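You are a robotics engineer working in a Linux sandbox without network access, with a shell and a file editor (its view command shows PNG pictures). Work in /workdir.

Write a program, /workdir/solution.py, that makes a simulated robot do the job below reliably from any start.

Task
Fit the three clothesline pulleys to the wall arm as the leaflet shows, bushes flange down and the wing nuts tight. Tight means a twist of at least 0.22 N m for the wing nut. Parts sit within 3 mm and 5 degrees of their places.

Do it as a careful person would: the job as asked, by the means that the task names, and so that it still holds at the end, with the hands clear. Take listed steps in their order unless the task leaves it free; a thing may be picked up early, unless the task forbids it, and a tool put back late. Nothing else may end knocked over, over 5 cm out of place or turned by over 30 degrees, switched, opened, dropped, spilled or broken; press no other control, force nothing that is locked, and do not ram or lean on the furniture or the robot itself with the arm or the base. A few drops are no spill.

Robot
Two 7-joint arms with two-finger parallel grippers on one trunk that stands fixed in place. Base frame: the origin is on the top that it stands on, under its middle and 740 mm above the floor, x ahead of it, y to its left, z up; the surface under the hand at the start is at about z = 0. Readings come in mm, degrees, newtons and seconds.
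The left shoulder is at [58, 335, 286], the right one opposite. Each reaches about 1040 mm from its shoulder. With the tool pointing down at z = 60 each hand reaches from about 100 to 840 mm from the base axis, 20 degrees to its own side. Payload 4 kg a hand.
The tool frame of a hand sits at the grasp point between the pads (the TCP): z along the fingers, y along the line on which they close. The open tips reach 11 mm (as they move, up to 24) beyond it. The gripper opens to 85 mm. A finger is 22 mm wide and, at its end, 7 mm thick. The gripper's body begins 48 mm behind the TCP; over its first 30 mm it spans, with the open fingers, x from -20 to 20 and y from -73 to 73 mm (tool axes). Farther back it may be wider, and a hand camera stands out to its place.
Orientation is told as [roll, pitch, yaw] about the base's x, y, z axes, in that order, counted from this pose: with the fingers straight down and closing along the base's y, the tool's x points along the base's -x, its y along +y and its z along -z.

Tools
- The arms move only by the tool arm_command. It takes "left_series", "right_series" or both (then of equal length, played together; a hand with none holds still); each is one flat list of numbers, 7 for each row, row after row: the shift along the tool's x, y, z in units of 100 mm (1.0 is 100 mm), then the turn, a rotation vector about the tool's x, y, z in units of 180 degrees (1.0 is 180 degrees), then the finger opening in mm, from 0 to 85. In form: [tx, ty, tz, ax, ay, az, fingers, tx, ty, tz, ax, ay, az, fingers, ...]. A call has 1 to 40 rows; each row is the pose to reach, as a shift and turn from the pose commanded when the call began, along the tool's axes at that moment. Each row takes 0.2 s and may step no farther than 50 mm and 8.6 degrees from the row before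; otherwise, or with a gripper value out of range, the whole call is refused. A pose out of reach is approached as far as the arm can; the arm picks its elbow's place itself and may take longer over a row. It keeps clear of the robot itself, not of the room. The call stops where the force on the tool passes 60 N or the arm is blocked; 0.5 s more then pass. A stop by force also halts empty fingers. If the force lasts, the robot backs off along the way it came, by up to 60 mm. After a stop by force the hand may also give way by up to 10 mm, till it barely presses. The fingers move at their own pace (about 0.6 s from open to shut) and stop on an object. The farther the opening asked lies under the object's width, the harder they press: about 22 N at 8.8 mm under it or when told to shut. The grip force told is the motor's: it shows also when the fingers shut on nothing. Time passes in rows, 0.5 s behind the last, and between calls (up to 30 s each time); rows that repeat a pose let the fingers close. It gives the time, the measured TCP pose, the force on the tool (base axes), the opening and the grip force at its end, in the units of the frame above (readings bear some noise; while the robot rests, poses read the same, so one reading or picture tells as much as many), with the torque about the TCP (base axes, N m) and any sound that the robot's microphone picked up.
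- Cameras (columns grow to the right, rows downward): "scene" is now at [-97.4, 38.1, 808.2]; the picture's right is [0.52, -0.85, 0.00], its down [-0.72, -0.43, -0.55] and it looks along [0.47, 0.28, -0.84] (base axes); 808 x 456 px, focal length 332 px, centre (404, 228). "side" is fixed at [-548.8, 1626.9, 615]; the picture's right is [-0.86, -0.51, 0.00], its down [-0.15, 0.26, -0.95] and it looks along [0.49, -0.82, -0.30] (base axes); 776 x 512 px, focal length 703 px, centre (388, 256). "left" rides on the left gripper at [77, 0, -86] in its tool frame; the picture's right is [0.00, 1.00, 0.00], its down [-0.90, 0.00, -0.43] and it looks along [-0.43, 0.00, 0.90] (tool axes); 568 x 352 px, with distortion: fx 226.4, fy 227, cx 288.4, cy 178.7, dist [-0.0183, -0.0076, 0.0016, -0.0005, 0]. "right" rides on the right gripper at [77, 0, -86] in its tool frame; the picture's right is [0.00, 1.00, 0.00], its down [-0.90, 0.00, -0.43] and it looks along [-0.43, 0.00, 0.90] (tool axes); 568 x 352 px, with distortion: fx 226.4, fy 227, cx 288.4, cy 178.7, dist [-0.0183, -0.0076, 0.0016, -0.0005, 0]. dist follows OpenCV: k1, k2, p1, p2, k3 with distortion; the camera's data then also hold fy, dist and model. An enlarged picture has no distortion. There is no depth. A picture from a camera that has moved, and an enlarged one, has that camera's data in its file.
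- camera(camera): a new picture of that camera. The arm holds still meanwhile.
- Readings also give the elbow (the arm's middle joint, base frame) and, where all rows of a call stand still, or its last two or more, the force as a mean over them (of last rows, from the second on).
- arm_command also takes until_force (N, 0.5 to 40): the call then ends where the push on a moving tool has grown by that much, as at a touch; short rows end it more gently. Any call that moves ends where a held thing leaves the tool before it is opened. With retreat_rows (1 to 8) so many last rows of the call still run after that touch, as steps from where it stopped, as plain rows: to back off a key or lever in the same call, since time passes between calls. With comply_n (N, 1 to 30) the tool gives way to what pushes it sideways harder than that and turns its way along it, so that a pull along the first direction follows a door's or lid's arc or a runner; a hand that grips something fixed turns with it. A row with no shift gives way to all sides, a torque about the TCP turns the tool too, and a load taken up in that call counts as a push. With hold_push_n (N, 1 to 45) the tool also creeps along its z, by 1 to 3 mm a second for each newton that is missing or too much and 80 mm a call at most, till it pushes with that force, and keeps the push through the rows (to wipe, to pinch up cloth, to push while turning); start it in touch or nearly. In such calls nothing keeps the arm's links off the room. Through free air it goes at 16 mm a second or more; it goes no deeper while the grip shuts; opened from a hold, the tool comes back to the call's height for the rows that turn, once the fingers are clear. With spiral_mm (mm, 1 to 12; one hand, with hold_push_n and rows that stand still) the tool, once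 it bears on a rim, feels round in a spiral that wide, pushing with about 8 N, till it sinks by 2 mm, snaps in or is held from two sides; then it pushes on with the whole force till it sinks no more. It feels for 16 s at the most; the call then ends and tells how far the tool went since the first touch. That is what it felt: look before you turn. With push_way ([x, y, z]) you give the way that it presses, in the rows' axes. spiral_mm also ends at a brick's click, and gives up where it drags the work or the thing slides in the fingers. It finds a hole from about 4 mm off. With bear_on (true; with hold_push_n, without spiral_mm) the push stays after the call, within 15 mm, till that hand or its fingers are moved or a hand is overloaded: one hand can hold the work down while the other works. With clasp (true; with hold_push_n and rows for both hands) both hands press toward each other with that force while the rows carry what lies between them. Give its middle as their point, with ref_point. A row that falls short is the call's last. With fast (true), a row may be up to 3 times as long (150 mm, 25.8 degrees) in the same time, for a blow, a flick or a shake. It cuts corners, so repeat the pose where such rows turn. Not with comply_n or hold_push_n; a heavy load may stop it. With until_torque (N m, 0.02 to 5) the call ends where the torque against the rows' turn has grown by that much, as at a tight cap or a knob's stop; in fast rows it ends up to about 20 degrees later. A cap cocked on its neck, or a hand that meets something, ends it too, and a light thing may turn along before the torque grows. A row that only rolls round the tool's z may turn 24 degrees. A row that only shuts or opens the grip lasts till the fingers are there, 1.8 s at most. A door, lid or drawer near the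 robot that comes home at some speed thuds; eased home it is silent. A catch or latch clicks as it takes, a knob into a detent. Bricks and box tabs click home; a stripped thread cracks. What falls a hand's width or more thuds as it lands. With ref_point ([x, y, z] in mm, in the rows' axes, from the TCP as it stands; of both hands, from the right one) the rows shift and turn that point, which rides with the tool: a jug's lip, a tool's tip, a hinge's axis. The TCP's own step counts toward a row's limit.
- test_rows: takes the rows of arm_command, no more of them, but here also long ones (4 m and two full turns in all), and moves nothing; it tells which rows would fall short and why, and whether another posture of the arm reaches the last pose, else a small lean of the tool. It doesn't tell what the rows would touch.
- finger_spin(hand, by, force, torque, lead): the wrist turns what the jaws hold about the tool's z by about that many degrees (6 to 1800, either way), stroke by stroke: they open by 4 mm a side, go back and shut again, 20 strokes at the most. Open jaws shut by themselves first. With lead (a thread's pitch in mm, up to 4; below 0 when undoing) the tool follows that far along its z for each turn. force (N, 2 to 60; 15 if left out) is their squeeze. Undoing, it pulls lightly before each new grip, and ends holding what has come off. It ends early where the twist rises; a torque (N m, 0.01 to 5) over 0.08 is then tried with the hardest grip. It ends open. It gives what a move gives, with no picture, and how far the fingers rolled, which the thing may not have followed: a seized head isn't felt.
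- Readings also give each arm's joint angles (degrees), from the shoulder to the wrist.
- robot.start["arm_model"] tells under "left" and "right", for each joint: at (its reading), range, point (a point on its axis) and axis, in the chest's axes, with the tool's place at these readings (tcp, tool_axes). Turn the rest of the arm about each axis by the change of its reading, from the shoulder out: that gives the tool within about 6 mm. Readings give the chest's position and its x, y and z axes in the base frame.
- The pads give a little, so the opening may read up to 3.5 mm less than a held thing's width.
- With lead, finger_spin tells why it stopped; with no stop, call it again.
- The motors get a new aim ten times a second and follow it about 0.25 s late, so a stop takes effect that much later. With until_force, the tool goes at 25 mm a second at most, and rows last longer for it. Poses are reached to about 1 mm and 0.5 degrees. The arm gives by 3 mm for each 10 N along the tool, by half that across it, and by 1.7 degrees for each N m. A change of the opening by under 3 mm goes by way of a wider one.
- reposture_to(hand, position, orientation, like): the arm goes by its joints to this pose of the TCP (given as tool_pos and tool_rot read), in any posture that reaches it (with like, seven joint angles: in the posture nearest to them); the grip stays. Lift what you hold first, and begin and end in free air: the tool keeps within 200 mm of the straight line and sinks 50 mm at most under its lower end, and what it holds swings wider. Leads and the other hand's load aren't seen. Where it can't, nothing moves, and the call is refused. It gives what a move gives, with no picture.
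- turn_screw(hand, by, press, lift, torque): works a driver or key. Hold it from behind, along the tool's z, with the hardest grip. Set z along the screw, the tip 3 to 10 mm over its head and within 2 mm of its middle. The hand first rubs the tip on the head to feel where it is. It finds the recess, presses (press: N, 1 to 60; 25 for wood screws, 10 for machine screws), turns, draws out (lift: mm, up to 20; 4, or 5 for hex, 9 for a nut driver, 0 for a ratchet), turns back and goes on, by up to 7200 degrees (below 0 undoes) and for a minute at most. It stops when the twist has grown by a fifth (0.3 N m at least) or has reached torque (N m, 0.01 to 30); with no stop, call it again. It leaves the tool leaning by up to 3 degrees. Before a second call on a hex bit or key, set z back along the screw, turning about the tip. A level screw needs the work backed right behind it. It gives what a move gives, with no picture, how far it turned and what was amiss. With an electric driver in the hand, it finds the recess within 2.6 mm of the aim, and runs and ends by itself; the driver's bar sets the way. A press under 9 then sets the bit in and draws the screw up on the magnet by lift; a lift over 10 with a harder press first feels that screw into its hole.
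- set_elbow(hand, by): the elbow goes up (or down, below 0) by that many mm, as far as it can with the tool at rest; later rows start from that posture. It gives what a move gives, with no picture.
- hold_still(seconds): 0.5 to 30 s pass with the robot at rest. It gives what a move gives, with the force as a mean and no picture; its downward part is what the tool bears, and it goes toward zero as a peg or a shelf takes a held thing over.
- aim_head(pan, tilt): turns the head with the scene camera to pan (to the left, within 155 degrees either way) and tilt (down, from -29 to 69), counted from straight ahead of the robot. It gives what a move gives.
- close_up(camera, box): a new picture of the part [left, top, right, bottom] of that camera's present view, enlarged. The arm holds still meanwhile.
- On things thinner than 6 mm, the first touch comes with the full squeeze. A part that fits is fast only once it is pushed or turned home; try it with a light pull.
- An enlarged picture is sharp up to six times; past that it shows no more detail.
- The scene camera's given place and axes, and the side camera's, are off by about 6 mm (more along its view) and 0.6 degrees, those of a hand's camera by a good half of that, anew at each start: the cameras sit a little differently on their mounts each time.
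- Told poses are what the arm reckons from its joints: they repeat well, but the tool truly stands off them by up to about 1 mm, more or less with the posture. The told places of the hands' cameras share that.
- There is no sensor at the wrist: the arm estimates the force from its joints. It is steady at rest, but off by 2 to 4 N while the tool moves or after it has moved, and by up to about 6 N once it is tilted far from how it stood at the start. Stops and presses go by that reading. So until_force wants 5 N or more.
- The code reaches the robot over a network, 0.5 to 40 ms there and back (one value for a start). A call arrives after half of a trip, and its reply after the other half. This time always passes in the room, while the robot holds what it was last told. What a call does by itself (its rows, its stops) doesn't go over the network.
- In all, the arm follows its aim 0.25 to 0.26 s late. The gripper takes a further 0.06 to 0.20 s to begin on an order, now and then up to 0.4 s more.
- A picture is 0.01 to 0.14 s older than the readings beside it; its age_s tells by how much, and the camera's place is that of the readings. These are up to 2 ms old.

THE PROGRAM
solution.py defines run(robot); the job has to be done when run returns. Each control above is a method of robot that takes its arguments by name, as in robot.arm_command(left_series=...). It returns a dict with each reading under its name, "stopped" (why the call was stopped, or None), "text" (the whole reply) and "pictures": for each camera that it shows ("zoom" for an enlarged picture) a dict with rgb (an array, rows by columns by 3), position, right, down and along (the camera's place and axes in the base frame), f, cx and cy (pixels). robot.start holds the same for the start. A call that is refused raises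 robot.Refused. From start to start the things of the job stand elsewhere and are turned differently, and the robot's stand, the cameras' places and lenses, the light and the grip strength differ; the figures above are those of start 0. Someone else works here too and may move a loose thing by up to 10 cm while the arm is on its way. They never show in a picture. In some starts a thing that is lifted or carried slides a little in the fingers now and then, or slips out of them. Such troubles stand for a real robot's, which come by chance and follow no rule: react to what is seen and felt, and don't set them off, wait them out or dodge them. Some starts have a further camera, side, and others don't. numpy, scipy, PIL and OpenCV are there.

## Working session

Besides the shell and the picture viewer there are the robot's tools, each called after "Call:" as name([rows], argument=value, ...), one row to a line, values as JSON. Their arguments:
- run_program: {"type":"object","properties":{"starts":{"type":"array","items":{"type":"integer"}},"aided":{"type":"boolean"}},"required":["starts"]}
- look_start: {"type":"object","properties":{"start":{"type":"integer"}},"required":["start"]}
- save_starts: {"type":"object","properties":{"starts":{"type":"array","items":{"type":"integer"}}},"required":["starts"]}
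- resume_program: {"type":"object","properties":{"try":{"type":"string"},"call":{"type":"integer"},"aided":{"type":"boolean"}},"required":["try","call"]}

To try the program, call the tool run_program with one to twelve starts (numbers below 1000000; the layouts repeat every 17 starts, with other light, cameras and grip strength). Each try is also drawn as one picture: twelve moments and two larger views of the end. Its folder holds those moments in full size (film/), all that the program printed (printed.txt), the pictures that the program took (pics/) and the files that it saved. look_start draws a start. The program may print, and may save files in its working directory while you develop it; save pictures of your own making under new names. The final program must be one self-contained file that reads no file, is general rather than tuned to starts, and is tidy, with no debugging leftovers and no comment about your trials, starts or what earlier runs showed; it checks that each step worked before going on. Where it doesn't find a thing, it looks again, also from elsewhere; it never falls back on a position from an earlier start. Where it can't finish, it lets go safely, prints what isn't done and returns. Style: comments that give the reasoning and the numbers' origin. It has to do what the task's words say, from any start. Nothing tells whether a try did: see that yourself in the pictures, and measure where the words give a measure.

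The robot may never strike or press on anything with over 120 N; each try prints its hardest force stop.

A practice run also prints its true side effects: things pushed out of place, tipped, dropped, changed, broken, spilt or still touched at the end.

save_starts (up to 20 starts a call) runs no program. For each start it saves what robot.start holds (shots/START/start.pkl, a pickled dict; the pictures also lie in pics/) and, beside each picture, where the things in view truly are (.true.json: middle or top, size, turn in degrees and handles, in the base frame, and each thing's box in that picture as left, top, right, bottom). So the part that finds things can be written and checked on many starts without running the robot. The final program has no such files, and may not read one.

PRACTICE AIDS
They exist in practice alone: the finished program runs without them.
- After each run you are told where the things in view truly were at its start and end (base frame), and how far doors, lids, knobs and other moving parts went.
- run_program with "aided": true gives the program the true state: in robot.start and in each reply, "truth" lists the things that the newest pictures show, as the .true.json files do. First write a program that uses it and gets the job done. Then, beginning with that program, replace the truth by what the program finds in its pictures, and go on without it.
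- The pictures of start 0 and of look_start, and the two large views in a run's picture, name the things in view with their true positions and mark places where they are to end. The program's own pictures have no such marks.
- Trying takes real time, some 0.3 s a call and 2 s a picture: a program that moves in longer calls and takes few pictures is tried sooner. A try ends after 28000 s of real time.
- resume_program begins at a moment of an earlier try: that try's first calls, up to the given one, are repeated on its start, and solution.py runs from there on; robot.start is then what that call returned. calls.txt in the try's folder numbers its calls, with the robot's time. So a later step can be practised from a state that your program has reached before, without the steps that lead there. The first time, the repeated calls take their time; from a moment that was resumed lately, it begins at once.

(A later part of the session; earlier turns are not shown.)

View /workdir/tmp/scenes0.png

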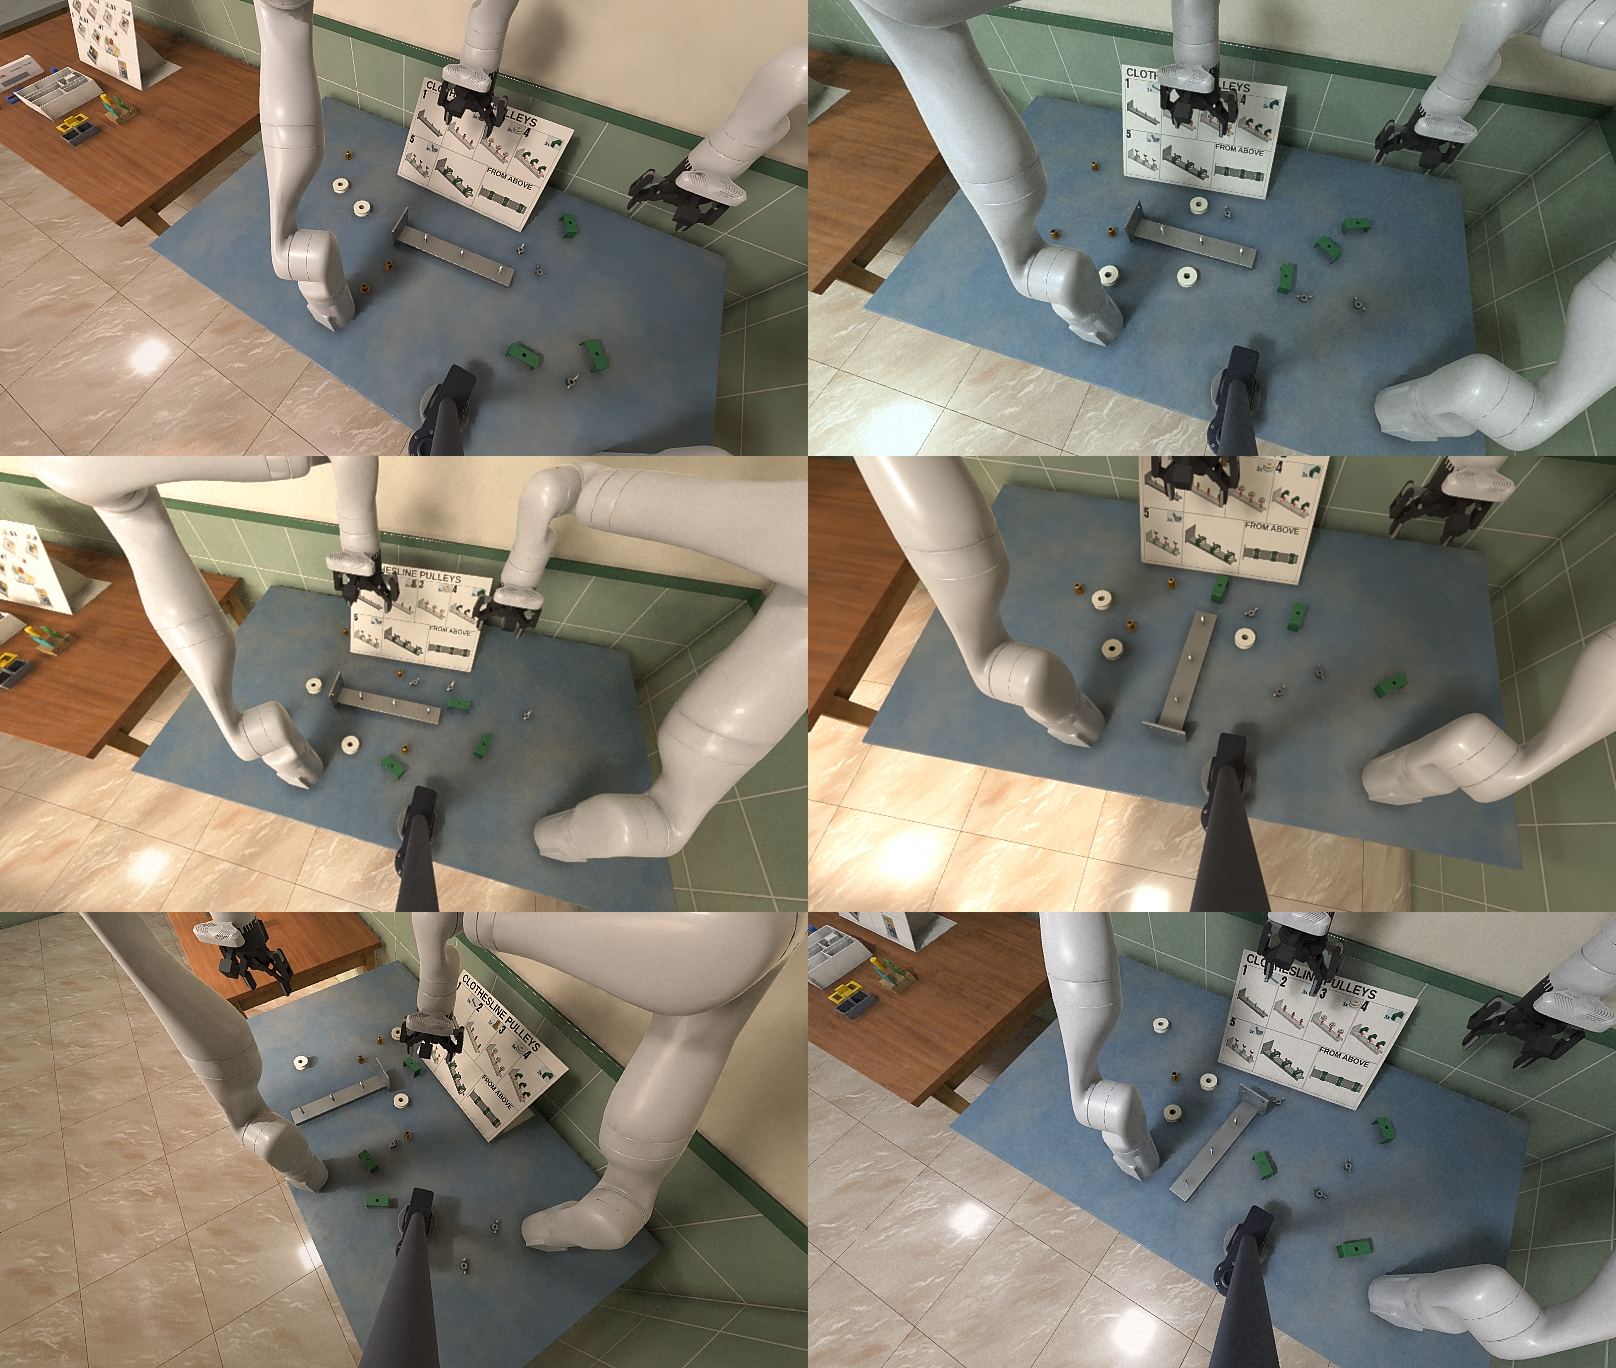

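View /workdir/tmp/scenes1.png

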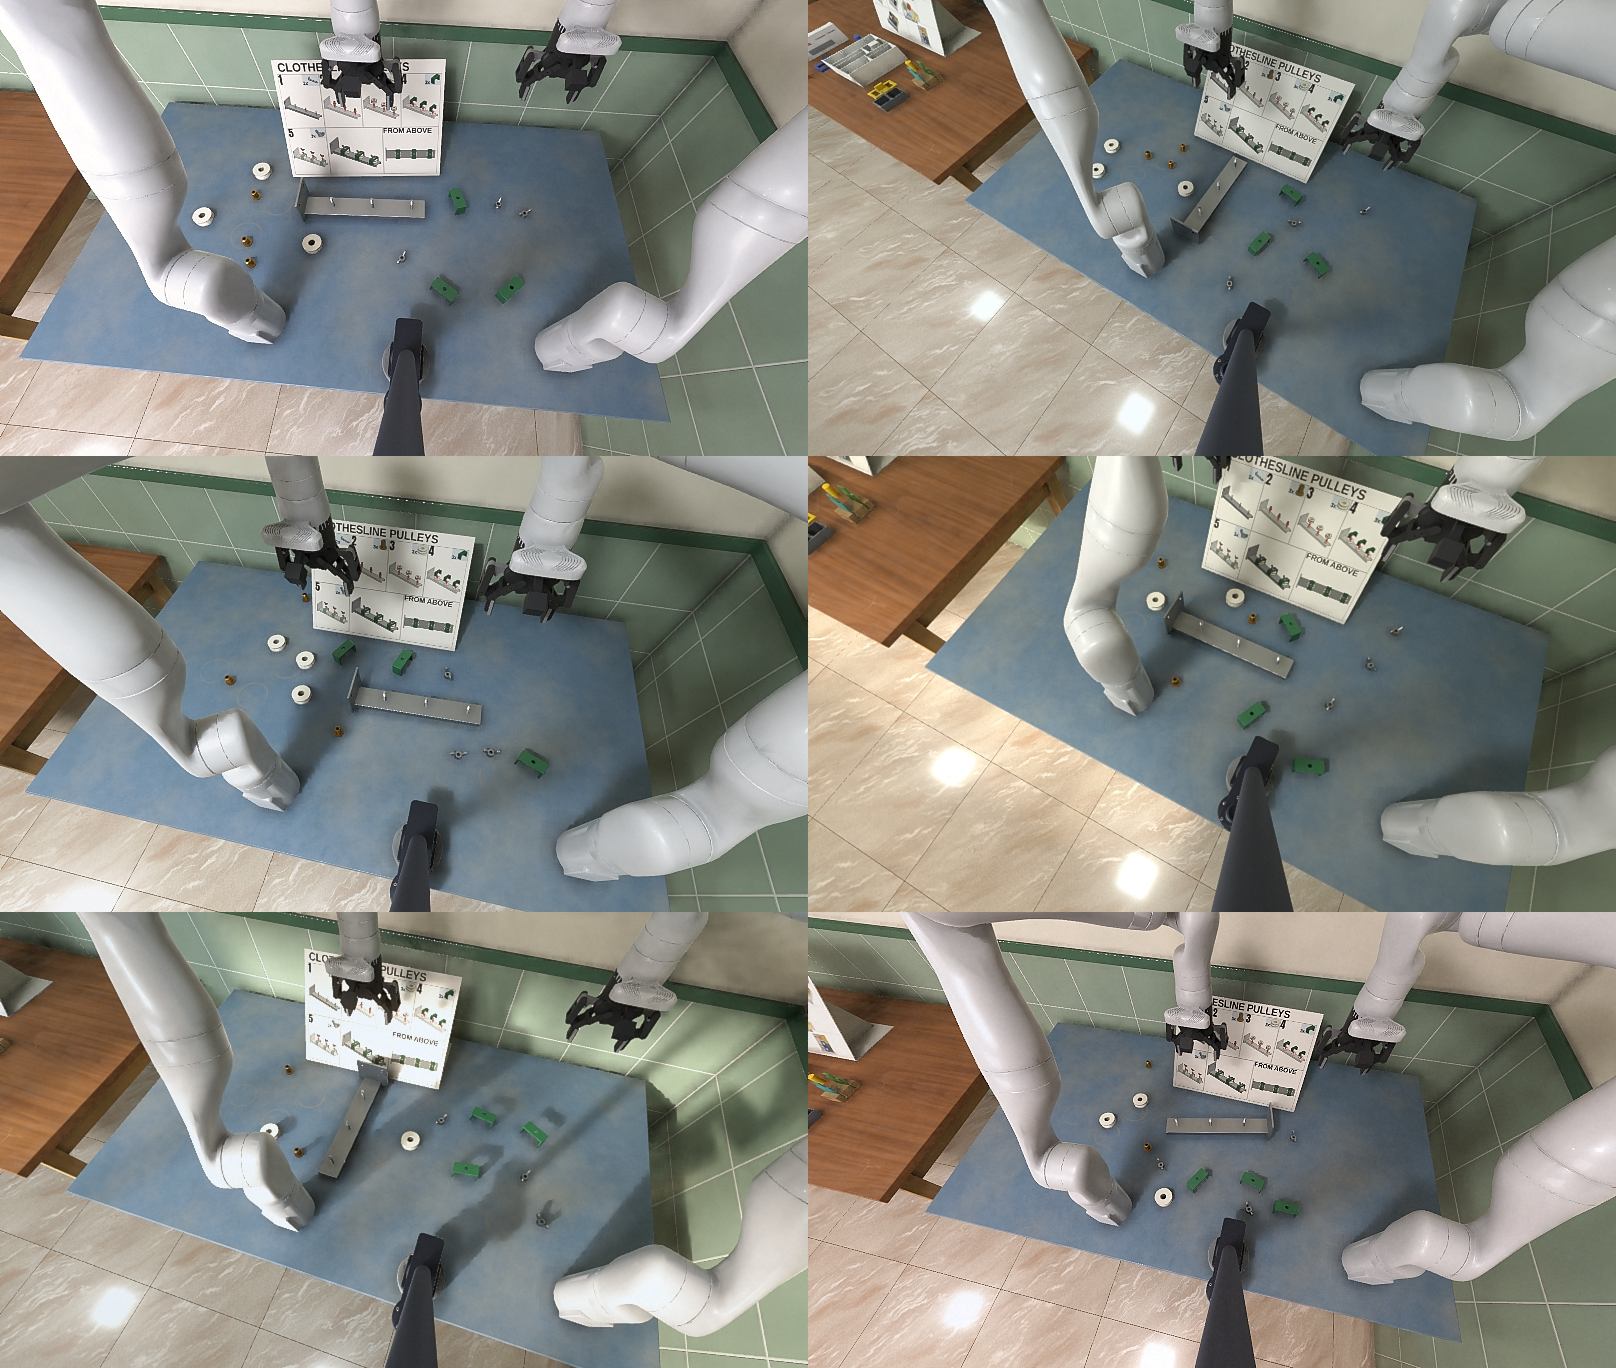

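View /workdir/tmp/scenes2.png

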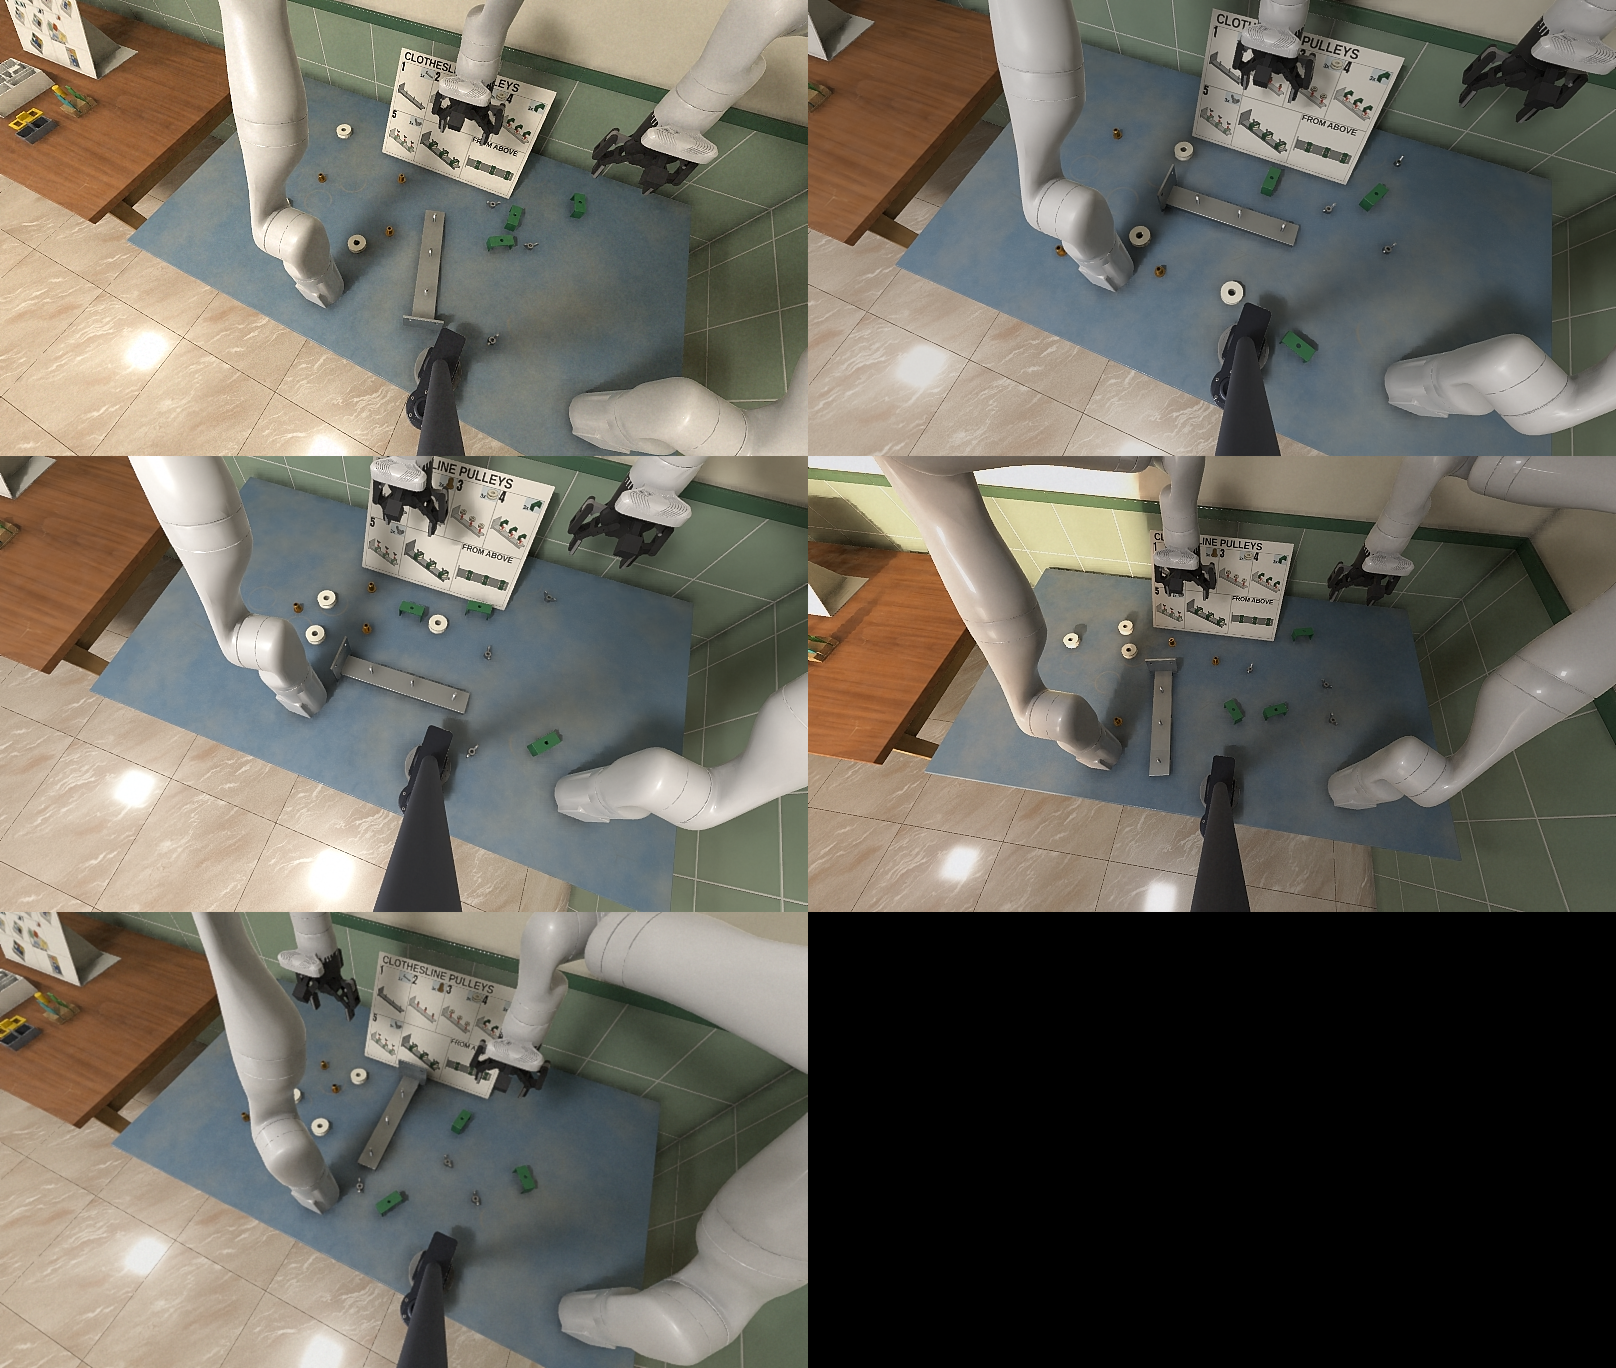

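```bash
cd /workdir; cat > solution.py <<'EOF'
import numpy as np, json
def run(robot):
    print([a for a in dir(robot) if not a.startswith('_')])
    print(json.dumps(robot.start.get('truth'))[:3000])
    r=robot.close_up(camera='side', box=[195,160,365,315])
    print(r['text']); print({k:(v if k!='rgb' else v.shape) for k,v in r['pictures']['zoom'].items()})
    print(list(r))
    r=robot.close_up(camera='scene', box=[395,130,575,235])
    print({k:(v if k!='rgb' else v.shape) for k,v in r['pictures']['zoom'].items()})
    r=robot.close_up(camera='scene', box=[385,200,525,295])
    r=robot.close_up(camera='scene', box=[495,325,625,400])
    r=robot.close_up(camera='side', box=[295,250,435,340])
    r=robot.close_up(camera='left', box=[140,130,440,300])
    print({k:(v if k!='rgb' else v.shape) for k,v in r['pictures']['zoom'].items()})
    r=robot.arm_command(left_series=[0.3,0,0,0,0,0,85, 0.6,0,0,0,0,0,85])
    print(r['text']); print(list(r), list(r['pictures']))
    print(json.dumps(r.get('truth'))[:3000])
    r=robot.test_rows(left_series=[0.3,0,0,0,0,0,85, 6,0,0,0,0,0,85])
    print(r)
    r=robot.aim_head(pan=20,tilt=60)
    print(r['text']); print(list(r), list(r['pictures']))
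EOF
```

```text
(no output)
```

Call:
run_program(starts=[0], aided=true)

```text
start 0: the program ran to its end; ended at 2 s after 9 calls; force stops 0; side effects: none; picture: runs/002_start0/film.png
truly, at the start (base frame, mm): wall arm middle [347.0, 150.0, 40.0], turned -85.0 degrees; flanged bush middle [230.0, 282.0, 12.0], turned 63.0 degrees; pulley sheave middle [348.0, 453.0, 9.0], turned -9.0 degrees; line guard middle [187.0, -103.0, 18.0], turned 0.0 degrees; flanged bush middle [142.0, 301.0, 12.0], turned 128.0 degrees; pulley sheave middle [193.0, 619.0, 9.0], turned 165.0 degrees; line guard middle [596.0, -91.0, 18.0], turned -62.0 degrees; flanged bush middle [507.0, 620.0, 12.0], turned 145.0 degrees; pulley sheave middle [386.0, 561.0, 9.0], turned -45.0 degrees; line guard middle [273.0, -241.0, 18.0], turned 129.0 degrees; wing nut middle [195.0, -216.0, 11.0], turned 161.0 degrees; wing nut middle [457.0, -3.0, 11.0], turned 179.0 degrees; wing nut middle [418.0, -70.0, 11.0], turned -129.0 degrees; leaflet middle [616.0, 226.0, 133.0], turned -91.0 degrees
truly, at the end (base frame, mm): wall arm middle [347.0, 150.0, 40.0], turned -85.0 degrees; flanged bush middle [230.0, 282.0, 12.0], turned 63.0 degrees; pulley sheave middle [348.0, 453.0, 9.0], turned -9.0 degrees; line guard middle [187.0, -103.0, 18.0], turned 0.0 degrees; flanged bush middle [142.0, 301.0, 12.0], turned 128.0 degrees; pulley sheave middle [193.0, 619.0, 9.0], turned 165.0 degrees; line guard middle [596.0, -91.0, 18.0], turned -62.0 degrees; flanged bush middle [507.0, 620.0, 12.0], turned 145.0 degrees; pulley sheave middle [386.0, 561.0, 9.0], turned -45.0 degrees; line guard middle [273.0, -241.0, 18.0], turned 129.0 degrees; wing nut middle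 [195.0, -216.0, 11.0], turned 161.0 degrees; wing nut middle [457.0, -3.0, 11.0], turned 179.0 degrees; wing nut middle [418.0, -70.0, 11.0], turned -129.0 degrees; leaflet middle [616.0, 226.0, 133.0], turned -91.0 degrees
oot_top_z': [0.0, 36.0]}, {'name': 'flanged bush', 'centre': [142.0, 301.0, 12.0], 'size': [24.0, 24.0, 24.0], 'yaw': 128.0, 'tilt': 0, 'foot_top_z': [0.0, 24.0]}, {'name': 'pulley sheave', 'centre': [193.0, 619.0, 9.0], 'size': [48.0, 46.0, 18.0], 'yaw': 165.0, 'tilt': 0, 'foot_top_z': [0.0, 18.0]}, {'name': 'line guard', 'centre': [596.0, -91.0, 18.0], 'size': [28.0, 63.0, 36.0], 'yaw': -62.0, 'tilt': 0, 'foot_top_z': [0.0, 36.0]}, {'name': 'flanged bush', 'centre': [507.0, 620.0, 12.0], 'size': [24.0, 24.0, 24.0], 'yaw': 145.0, 'tilt': 0, 'foot_top_z': [0.0, 24.0]}, {'name': 'pulley sheave', 'centre': [386.0, 561.0, 9.0], 'size': [48.0, 46.0, 18.0], 'yaw': -45.0, 'tilt': 0, 'foot_top_z': [0.0, 18.0]}, {'name': 'line guard', 'centre': [273.0, -241.0, 18.0], 'size': [28.0, 63.0, 36.0], 'yaw': 129.0, 'tilt': 0, 'foot_top_z': [0.0, 36.0]}, {'name': 'wing nut', 'centre': [195.0, -216.0, 11.0], 'size': [41.0, 19.0, 22.0], 'yaw': 161.0, 'tilt': 0, 'foot_top_z': [0.0, 22.0]}, {'name': 'wing nut', 'centre': [457.0, -3.0, 11.0], 'size': [41.0, 19.0, 22.0], 'yaw': 179.0, 'tilt': 0, 'foot_top_z': [0.0, 22.0]}, {'name': 'wing nut', 'centre': [418.0, -70.0, 11.0], 'size': [41.0, 19.0, 22.0], 'yaw': -129.0, 'tilt': 0, 'foot_top_z': [0.0, 22.0]}, {'name': 'leaflet', 'centre': [616.0, 226.0, 133.0], 'size': [420.0, 193.0, 265.0], 'yaw': -91.0, 'tilt': 0, 'foot_top_z': [0.0, 265.0]}], 'pictures': {}}
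time_s: 2.3
left_tool_pos: [434.0, 228.1, 309.2]
left_tool_rot: [0.0, -0.1, 0.1]
left_ft_force: [-0.3, 0.1, -0.9]
left_torque: [-0.03, 0.07, 0.02]
left_opening: 85.1
left_finger_force: 0.1
left_joint angles: [-34.5, 27.4, -75.0, 91.8, 26.8, 81.4, 137.0]
left_elbow: [210.3, 445.1, 662.0]
right_tool_pos: [505.2, -200.1, 255.2]
right_tool_rot: [0.0, -0.1, 0.0]
right_ft_force: [0.3, 0.0, -0.1]
right_torque: [-0.04, 0.04, -0.01]
right_opening: 85.1
right_finger_force: 0.1
right_joint angles: [-15.0, 32.3, -51.2, 85.1, 25.6, 74.8, 141.4]
right_elbow: [271.0, -395.1, 643.9]
chest position: [-0.0, -0.0, 285.8]
chest axes: [[1.0, 0.0, 0.0], [0.0, 1.0, 0.0], [0.0, 0.0, 1.0]]
head pan, tilt: [20.1, 60.1]
['stopped', 'text', 'time_s', 'left_tool_pos', 'left_tool_rot', 'left_ft_force', 'left_torque', 'left_opening', 'left_finger_force', 'left_joint angles', 'left_elbow', 'right_tool_pos', 'right_tool_rot', 'right_ft_force', 'right_torque', 'right_opening', 'right_finger_force', 'right_joint angles', 'right_elbow', 'chest position', 'chest axes', 'head pan, tilt', 'truth', 'pictures'] []
```

```bash
cd /workdir; ls -R runs/002_start0 | head -50; cat runs/002_start0/calls.txt; cut -c1-700 runs/002_start0/printed.txt | head -90
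```

```text
runs/002_start0:
calls.txt
film
film.png
pics
printed.txt
solution.py

runs/002_start0/film:
00_0s.png
01_0s.png
02_0s.png
03_0s.png
04_0s.png
05_0s.png
06_2s.png
07_2s.png
08_2s.png
09_2s.png
10_2s.png
11_2s.png

runs/002_start0/pics:
000_left.json
000_left.png
000_right.json
000_right.png
000_scene.json
000_scene.png
000_side.json
000_side.png
001_zoom.json
001_zoom.png
002_zoom.json
002_zoom.png
003_zoom.json
003_zoom.png
004_zoom.json
004_zoom.png
005_zoom.json
005_zoom.png
006_zoom.json
006_zoom.png
1 0.1 s close_up
2 0.1 s close_up
3 0.1 s close_up
4 0.1 s close_up
5 0.2 s close_up
6 0.2 s close_up
7 1.1 s arm_command
8 1.1 s test_rows
9 2.3 s aim_head
['Refused', 'start']
[{"name": "wall arm", "centre": [347.0, 150.0, 40.0], "size": [325.0, 90.0, 80.0], "yaw": -85.0, "tilt": 0, "foot_top_z": [0.0, 80.0]}, {"name": "flanged bush", "centre": [230.0, 282.0, 12.0], "size": [24.0, 24.0, 24.0], "yaw": 63.0, "tilt": 0, "foot_top_z": [0.0, 24.0]}, {"name": "pulley sheave", "centre": [348.0, 453.0, 9.0], "size": [48.0, 46.0, 18.0], "yaw": -9.0, "tilt": 0, "foot_top_z": [0.0, 18.0]}, {"name": "line guard", "centre": [187.0, -103.0, 18.0], "size": [28.0, 63.0, 36.0], "yaw": 0.0, "tilt": 0, "foot_top_z": [0.0, 36.0]}, {"name": "flanged bush", "centre": [142.0, 301.0, 12.0], "size": [24.0, 24.0, 24.0], "yaw": 128.0, "tilt": 0, "foot_top_z": [0.0, 24.0]}, {"name": "pulley 
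3.30 times; it has an f, cx and cy of its own
{'position': array([-548.8, 1626.9,  615. ]), 'right': array([-0.8608, -0.509 ,  0.    ]), 'down': array([-0.151 ,  0.2554, -0.955 ]), 'along': array([ 0.4861, -0.822 , -0.2967]), 'f': 2323.3, 'cx': 744.7, 'cy': 317.1, 'age_s': 0.025, 'rgb': (512, 776, 3)}
['stopped', 'text', '3.30 times; it has an f, cx and cy of its own', 'truth', 'pictures']
{'position': array([-97.4,  38.1, 808.2]), 'right': array([ 0.5193, -0.8546,  0.    ]), 'down': array([-0.7157, -0.4349, -0.5465]), 'along': array([ 0.467 ,  0.2838, -0.8375]), 'f': 1442.2, 'cx': 52.2, 'cy': 425.6, 'age_s': 0.031, 'rgb': (456, 808, 3)}
{'position': array([415.9, 227.2, 394.4]), 'right': array([-0.0017,  1.    , -0.0012]), 'down': array([0.902 , 0.002 , 0.4317]), 'along': array([ 4.317e-01, -3.000e-04, -9.020e-01]), 'f': 421.6, 'cx': 280.4, 'cy': 107.0, 'age_s': 0.048, 'rgb': (351, 568, 3)}
time_s: 1.1
left_tool_pos: [433.8, 228.2, 309.5]
left_tool_rot: [0.0, -0.4, 0.1]
left_ft_force: [-0.2, 0.6, -0.9]
left_torque: [-0.08, 0.07, -0.01]
left_opening: 85.1
left_finger_force: 0.0
left_joint angles: [-34.6, 27.2, -75.1, 92.0, 26.8, 81.2, 136.9]
left_elbow: [208.1, 445.0, 663.0]
right_tool_pos: [505.2, -200.1, 255.1]
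right_tool_rot: [0.0, -0.1, 0.0]
right_ft_force: [0.2, 1.6, -0.2]
right_torque: [-0.26, 0.03, -0.01]
right_opening: 85.1
right_finger_force: 0.0
right_joint angles: [-15.0, 32.3, -51.2, 85.1, 25.6, 74.8, 141.4]
right_elbow: [271.0, -395.1, 643.9]
left joints allow a turn about the tool's z of: [70.0, -340.0]
chest position: [-0.0, -0.0, 285.8]
chest axes: [[1.0, 0.0, 0.0], [0.0, 1.0, 0.0], [0.0, 0.0, 1.0]]
head pan, tilt: [31.3, 56.9]
['stopped', 'text', 'time_s', 'left_tool_pos', 'left_tool_rot', 'left_ft_force', 'left_torque', 'left_opening', 'left_finger_force', 'left_joint angles', 'left_elbow', 'right_tool_pos', 'right_tool_rot', 'right_ft_force', 'right_torque', 'right_opening', 'right_finger_force', 'right_joint angles', 'right_elbow', "left joints allow a turn about the tool's z of", 'chest position', 'chest axes', 'head pan, tilt', 'truth', 'pictures'] []
[{"name": "wall arm", "centre": [347.0, 150.0, 40.0], "size": [325.0, 90.0, 80.0], "yaw": -85.0, "tilt": 0, "foot_top_z": [0.0, 80.0]}, {"name": "flanged bush", "centre": [230.0, 282.0, 12.0], "size": [24.0, 24.0, 24.0], "yaw": 63.0, "tilt": 0, "foot_top_z": [0.0, 24.0]}, {"name": "pulley sheave", "centre": [348.0, 453.0, 9.0], "size": [48.0, 46.0, 18.0], "yaw": -9.0, "tilt": 0, "foot_top_z": [0.0, 18.0]}, {"name": "line guard", "centre": [187.0, -103.0, 18.0], "size": [28.0, 63.0, 36.0], "yaw": 0.0, "tilt": 0, "foot_top_z": [0.0, 36.0]}, {"name": "flanged bush", "centre": [142.0, 301.0, 12.0], "size": [24.0, 24.0, 24.0], "yaw": 128.0, "tilt": 0, "foot_top_z": [0.0, 24.0]}, {"name": "pulley 
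{'stopped': None, 'text': "left hand would fall short: row 2 (row 2: the arm would meet the robot's body; short by 261.0 mm and 0.0 degrees; another posture of the arm reaches the last pose)", 'left hand would fall short': "row 2 (row 2: the arm would meet the robot's body; short by 261.0 mm and 0.0 degrees; another posture of the arm reaches the last pose)", 'truth': [{'name': 'wall arm', 'centre': [347.0, 150.0, 40.0], 'size': [325.0, 90.0, 80.0], 'yaw': -85.0, 'tilt': 0, 'foot_top_z': [0.0, 80.0]}, {'name': 'flanged bush', 'centre': [230.0, 282.0, 12.0], 'size': [24.0, 24.0, 24.0], 'yaw': 63.0, 'tilt': 0, 'foot_top_z': [0.0, 24.0]}, {'name': 'pulley sheave', 'centre': [348.0, 453.0, 9.0],
time_s: 2.3
left_tool_pos: [434.0, 228.1, 309.2]
left_tool_rot: [0.0, -0.1, 0.1]
left_ft_force: [-0.3, 0.1, -0.9]
left_torque: [-0.03, 0.07, 0.02]
left_opening: 85.1
left_finger_force: 0.1
left_joint angles: [-34.5, 27.4, -75.0, 91.8, 26.8, 81.4, 137.0]
left_elbow: [210.3, 445.1, 662.0]
right_tool_pos: [505.2, -200.1, 255.2]
right_tool_rot: [0.0, -0.1, 0.0]
right_ft_force: [0.3, 0.0, -0.1]
right_torque: [-0.04, 0.04, -0.01]
right_opening: 85.1
right_finger_force: 0.1
right_joint angles: [-15.0, 32.3, -51.2, 85.1, 25.6, 74.8, 141.4]
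right_elbow: [271.0, -395.1, 643.9]
chest position: [-0.0, -0.0, 285.8]
chest axes: [[1.0, 0.0, 0.0], [0.0, 1.0, 0.0], [0.0, 0.0, 1.0]]
head pan, tilt: [20.1, 60.1]
['stopped', 'text', 'time_s', 'left_tool_pos', 'left_tool_rot', 'left_ft_force', 'left_torque', 'left_opening', 'left_finger_force', 'left_joint angles', 'left_elbow', 'right_tool_pos', 'right_tool_rot', 'right_ft_force', 'right_torque', 'right_opening', 'right_finger_force', 'right_joint angles', 'right_elbow', 'chest position', 'chest axes', 'head pan, tilt', 'truth', 'pictures'] []
```

View /workdir/runs/002_start0/pics/001_zoom.png

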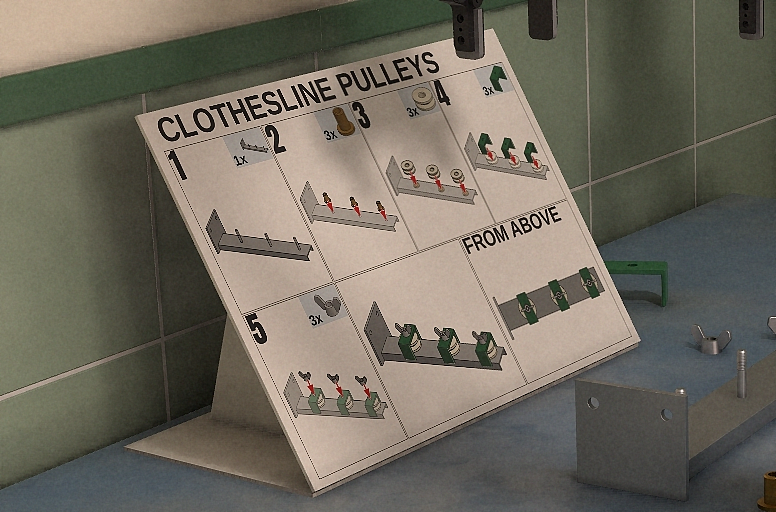

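View /workdir/runs/002_start0/pics/002_zoom.png

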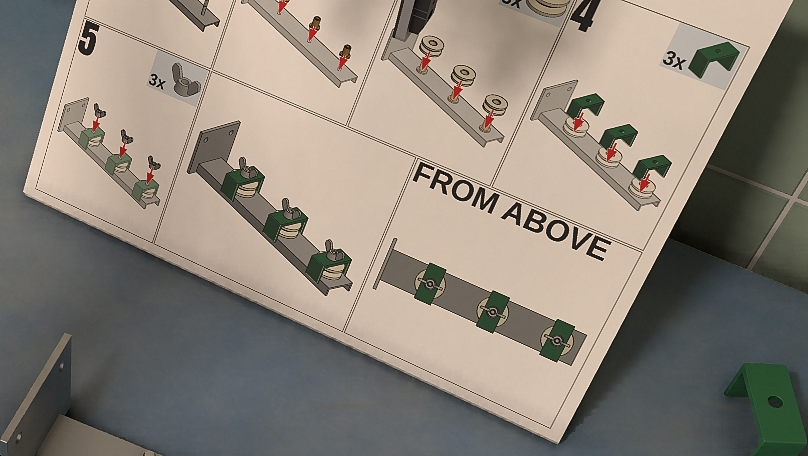

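View /workdir/runs/002_start0/pics/003_zoom.png

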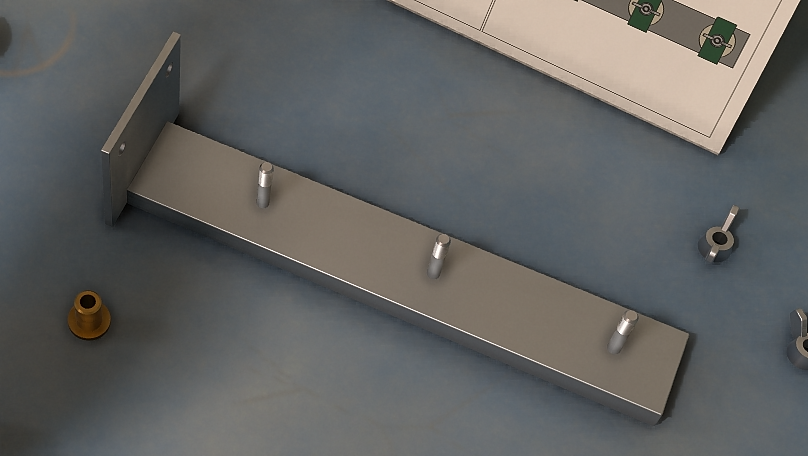

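View /workdir/runs/002_start0/pics/004_zoom.png

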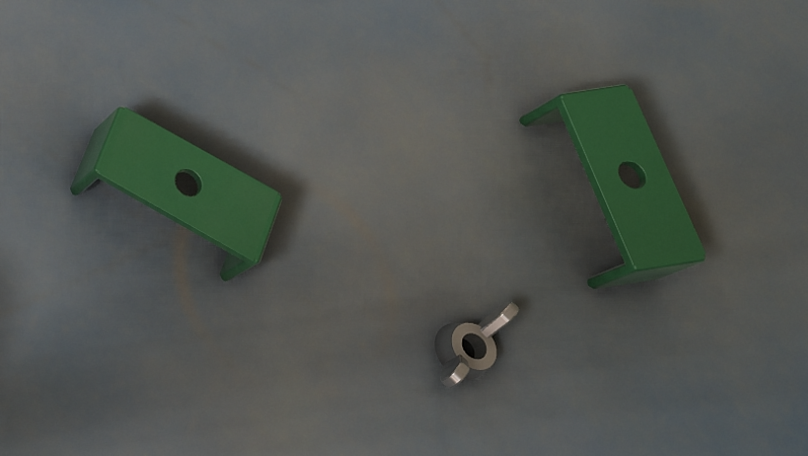

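View /workdir/runs/002_start0/pics/005_zoom.png

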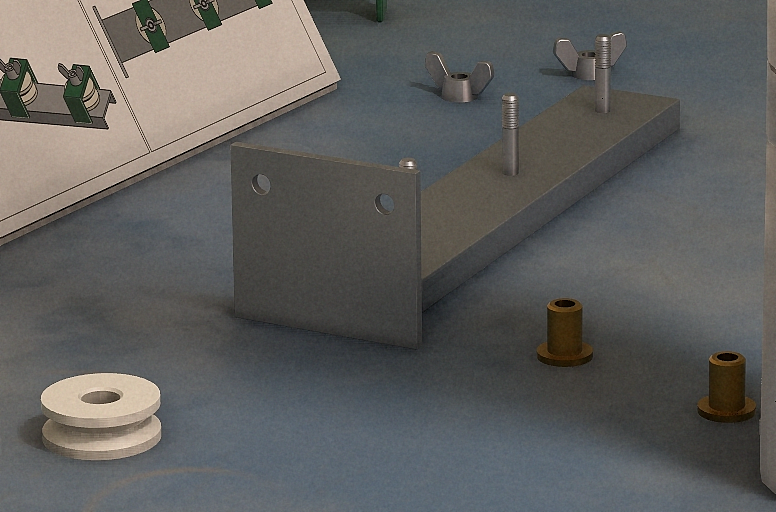

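View /workdir/runs/002_start0/film.png

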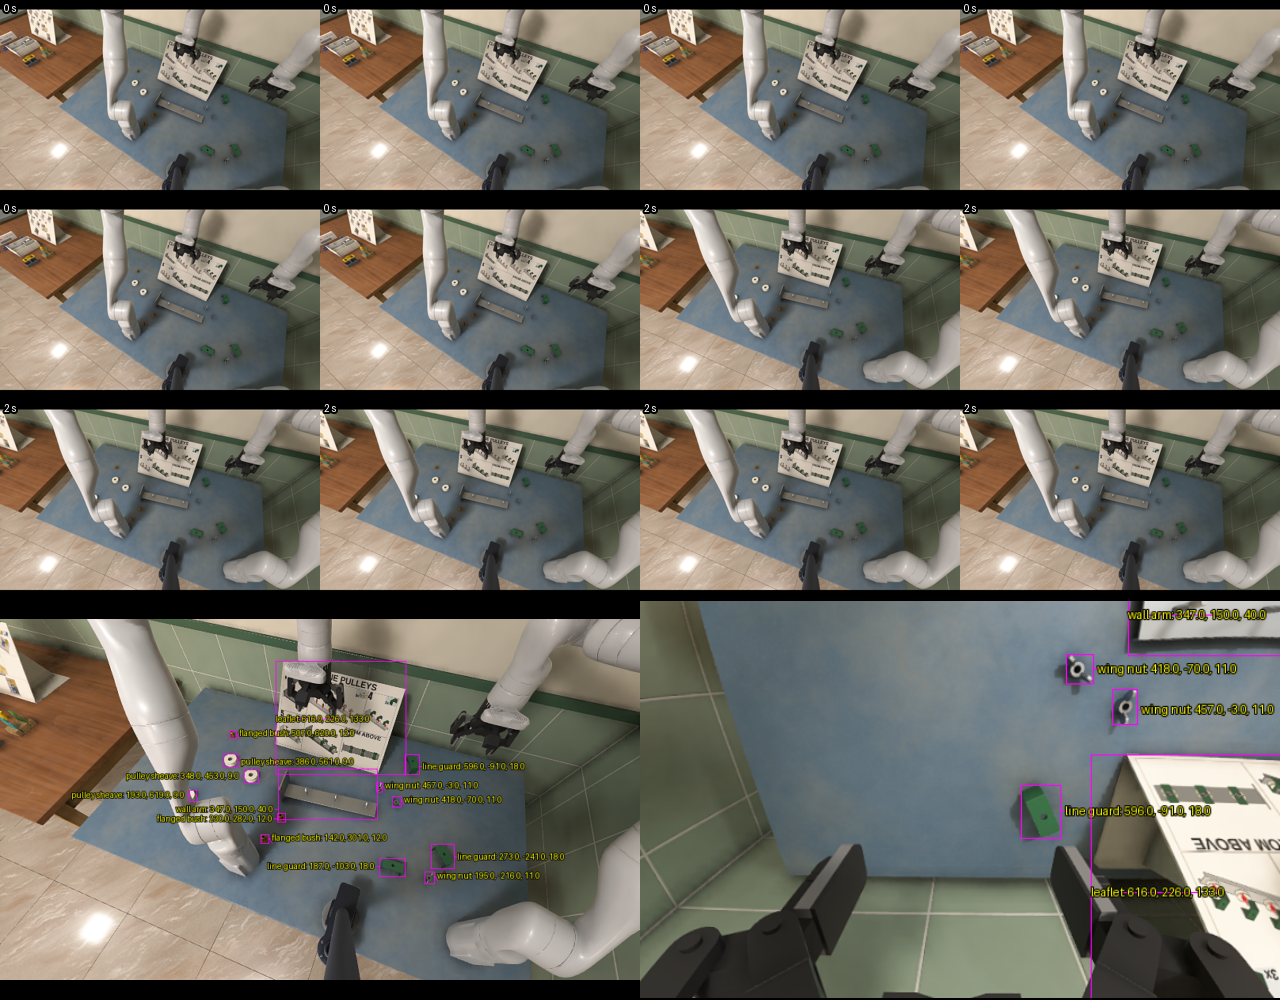

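```bash
cd /workdir; mkdir -p dev; cat > dev/base0.py <<'EOF'
import numpy as np, json, pickle, time, os
from scipy.spatial.transform import Rotation as Rot
R0=np.diag([-1.,1.,-1.])
def rot_of(rpy): return Rot.from_euler('xyz',rpy,degrees=True).as_matrix()@R0
def down(yaw,pitch=0): return rot_of([0,pitch,yaw])
class B:
    def __init__(s,robot):
        s.robot=robot; s.r=dict(robot.start); s.grip={h:min(85,robot.start[h+'_opening']) for h in ('left','right')}; s.log=[]
    def call(s,name,**k):
        t=time.time()
        r=getattr(s.robot,name)(**k); s.r.update({a:b for a,b in r.items()}); s.last=r
        s.dt=time.time()-t
        return r
    def pose(s,h): return np.array(s.r[h+'_tool_pos']),rot_of(s.r[h+'_tool_rot'])
    def rows(s,h,p,R,grip,step=40,ang=8):
        p0,Ra=s.pose(h)
        d=Ra.T@(np.array(p,float)-p0); w=Rot.from_matrix(Ra.T@R).as_rotvec(degrees=True)
        n=max(1,int(np.ceil(max(np.linalg.norm(d)/step,np.linalg.norm(w)/ang))))
        return [list(d*i/n/100)+list(w*i/n/180)+[grip] for i in range(1,n+1)]
    def send(s,h,rows,**k):
        r=s.call('arm_command',**{h+'_series':[float(v) for row in rows for v in row]},**k)
        s.grip[h]=rows[-1][6]
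        return r
    def move(s,h,p,R=None,grip=None,step=40,ang=8,hold=0,**k):
        if R is None: R=s.pose(h)[1]
        if grip is None: grip=s.grip[h]
        rows=s.rows(h,p,R,grip,step,ang); rows+= [rows[-1]]*hold
        r=s.send(h,rows,**k); s.show(h,'move %s'%np.round(p,1)); return r
    def fingers(s,h,g):
        r=s.send(h,[[0]*6+[g]]); s.show(h,'fingers %s'%g); return r
    def show(s,h,tag=''):
        r=s.r
        extra={k:v for k,v in s.last.items() if k not in ('text','truth','pictures','stopped','time_s') and not k.startswith(('left_','right_','chest','head'))}
        print(tag,'| t',r['time_s'],r[h+'_tool_pos'],r[h+'_tool_rot'],'F',r[h+'_ft_force'],'T',r[h+'_torque'],'op',r[h+'_opening'],r[h+'_finger_force'],'q',r[h+'_joint angles'],r['stopped'],extra,'dt %.1f'%s.dt)
    def rest(s,t=0.5): return s.call('hold_still',seconds=t)
    def shot(s,cam,P=None,half=30,tag=''):
        if P is None:
            pic=s.call('camera',camera=cam)['pictures'][cam]
        else:
            c=s.caminfo(cam); d=np.array(P)-c['position']; z=d@c['along']
            u=c['cx']+c['f']*(d@c['right'])/z; v=c['cy']+c['f']*(d@c['down'])/z
            H,W=c['shape']; hv=half*c['f']/z; hu=hv*W/H
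            box=[int(max(0,u-hu)),int(max(0,v-hv)),int(min(W,u+hu)),int(min(H,v+hv))]
            pic=s.call('close_up',camera=cam,box=box)['pictures']['zoom']
        s.log.append(dict(tag=tag,cam=cam,pic=pic,r={k:v for k,v in s.r.items() if k not in('pictures','text')}))
        return pic
    def caminfo(s,cam):
        if cam in('left','right'):
            p,R=s.pose(cam)
            return dict(position=p+R@[77,0,-86],right=R@[0,1,0],down=R@[-.902,0,-.431],along=R@[-.431,0,.902],f=226.4,cx=288.4,cy=178.7,shape=(352,568))
        if cam not in s.r['pictures'] : s.call('camera',camera=cam)
        c=dict(s.r['pictures'][cam]); c['shape']=c['rgb'].shape[:2]; return c
    def save(s): pickle.dump(s.log,open('log.pkl','wb'))
    def truth(s,name): return [t for t in s.r['truth'] if t['name']==name]
EOF
cat > dev/e1.py <<'EOF'
def run(robot):
    print(os.getcwd(), os.path.exists('/workdir/dev'))
    b=B(robot); h='left'
    def around(P,tag,half,yaws=(0,-60,60),z=45,h='left',g=85):
        for yaw in yaws:
            b.move(h,[P[0],P[1],P[2]+z],down(yaw),grip=g); b.rest(1); b.show(h,'rest')
            b.shot(h,P,half,tag)
        b.move(h,[P[0],P[1],150],down(0))
    b.move(h,[400,400,300],down(0))
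    b.move(h,[348,453,150],down(0)); b.rest(); b.shot(h,tag='full')
    b.shot('side',[348,453,230],130,'hand')
    around([348,453,9],'sheave',32)
    b.move(h,[480,600,150],down(0))
    around([507,620,12],'bush',20)
    b.move(h,[480,600,150],down(90),grip=15); b.rest()
    b.shot('side',[480,600,230],130,'hand')
    b.move(h,[480,600,150],down(-60),grip=85); b.rest()
    b.shot('side',[480,600,230],130,'hand')
    b.move(h,[350,300,200],down(0))
    for s in (-70,30,130):
        P=np.array([347,150,45])+s*np.array([.087,-.996,0])
        b.move(h,[P[0],P[1],150],down(0))
        around(P,'stud',35,yaws=(0,-80) ,z=70)
    b.move(h,[350,300,200],down(0))
    h='right'
    b.move(h,[418,-70,150],down(0))
    around([418,-70,11],'nut',26,yaws=(-39,0,51),h=h)
    b.move(h,[300,-100,150],down(0))
    around([187,-103,18],'guard',42,yaws=(0,45,90),h=h,z=55)
    b.save()
EOF
cat dev/base0.py dev/e1.py > solution.py
```

```text
(no output)
```

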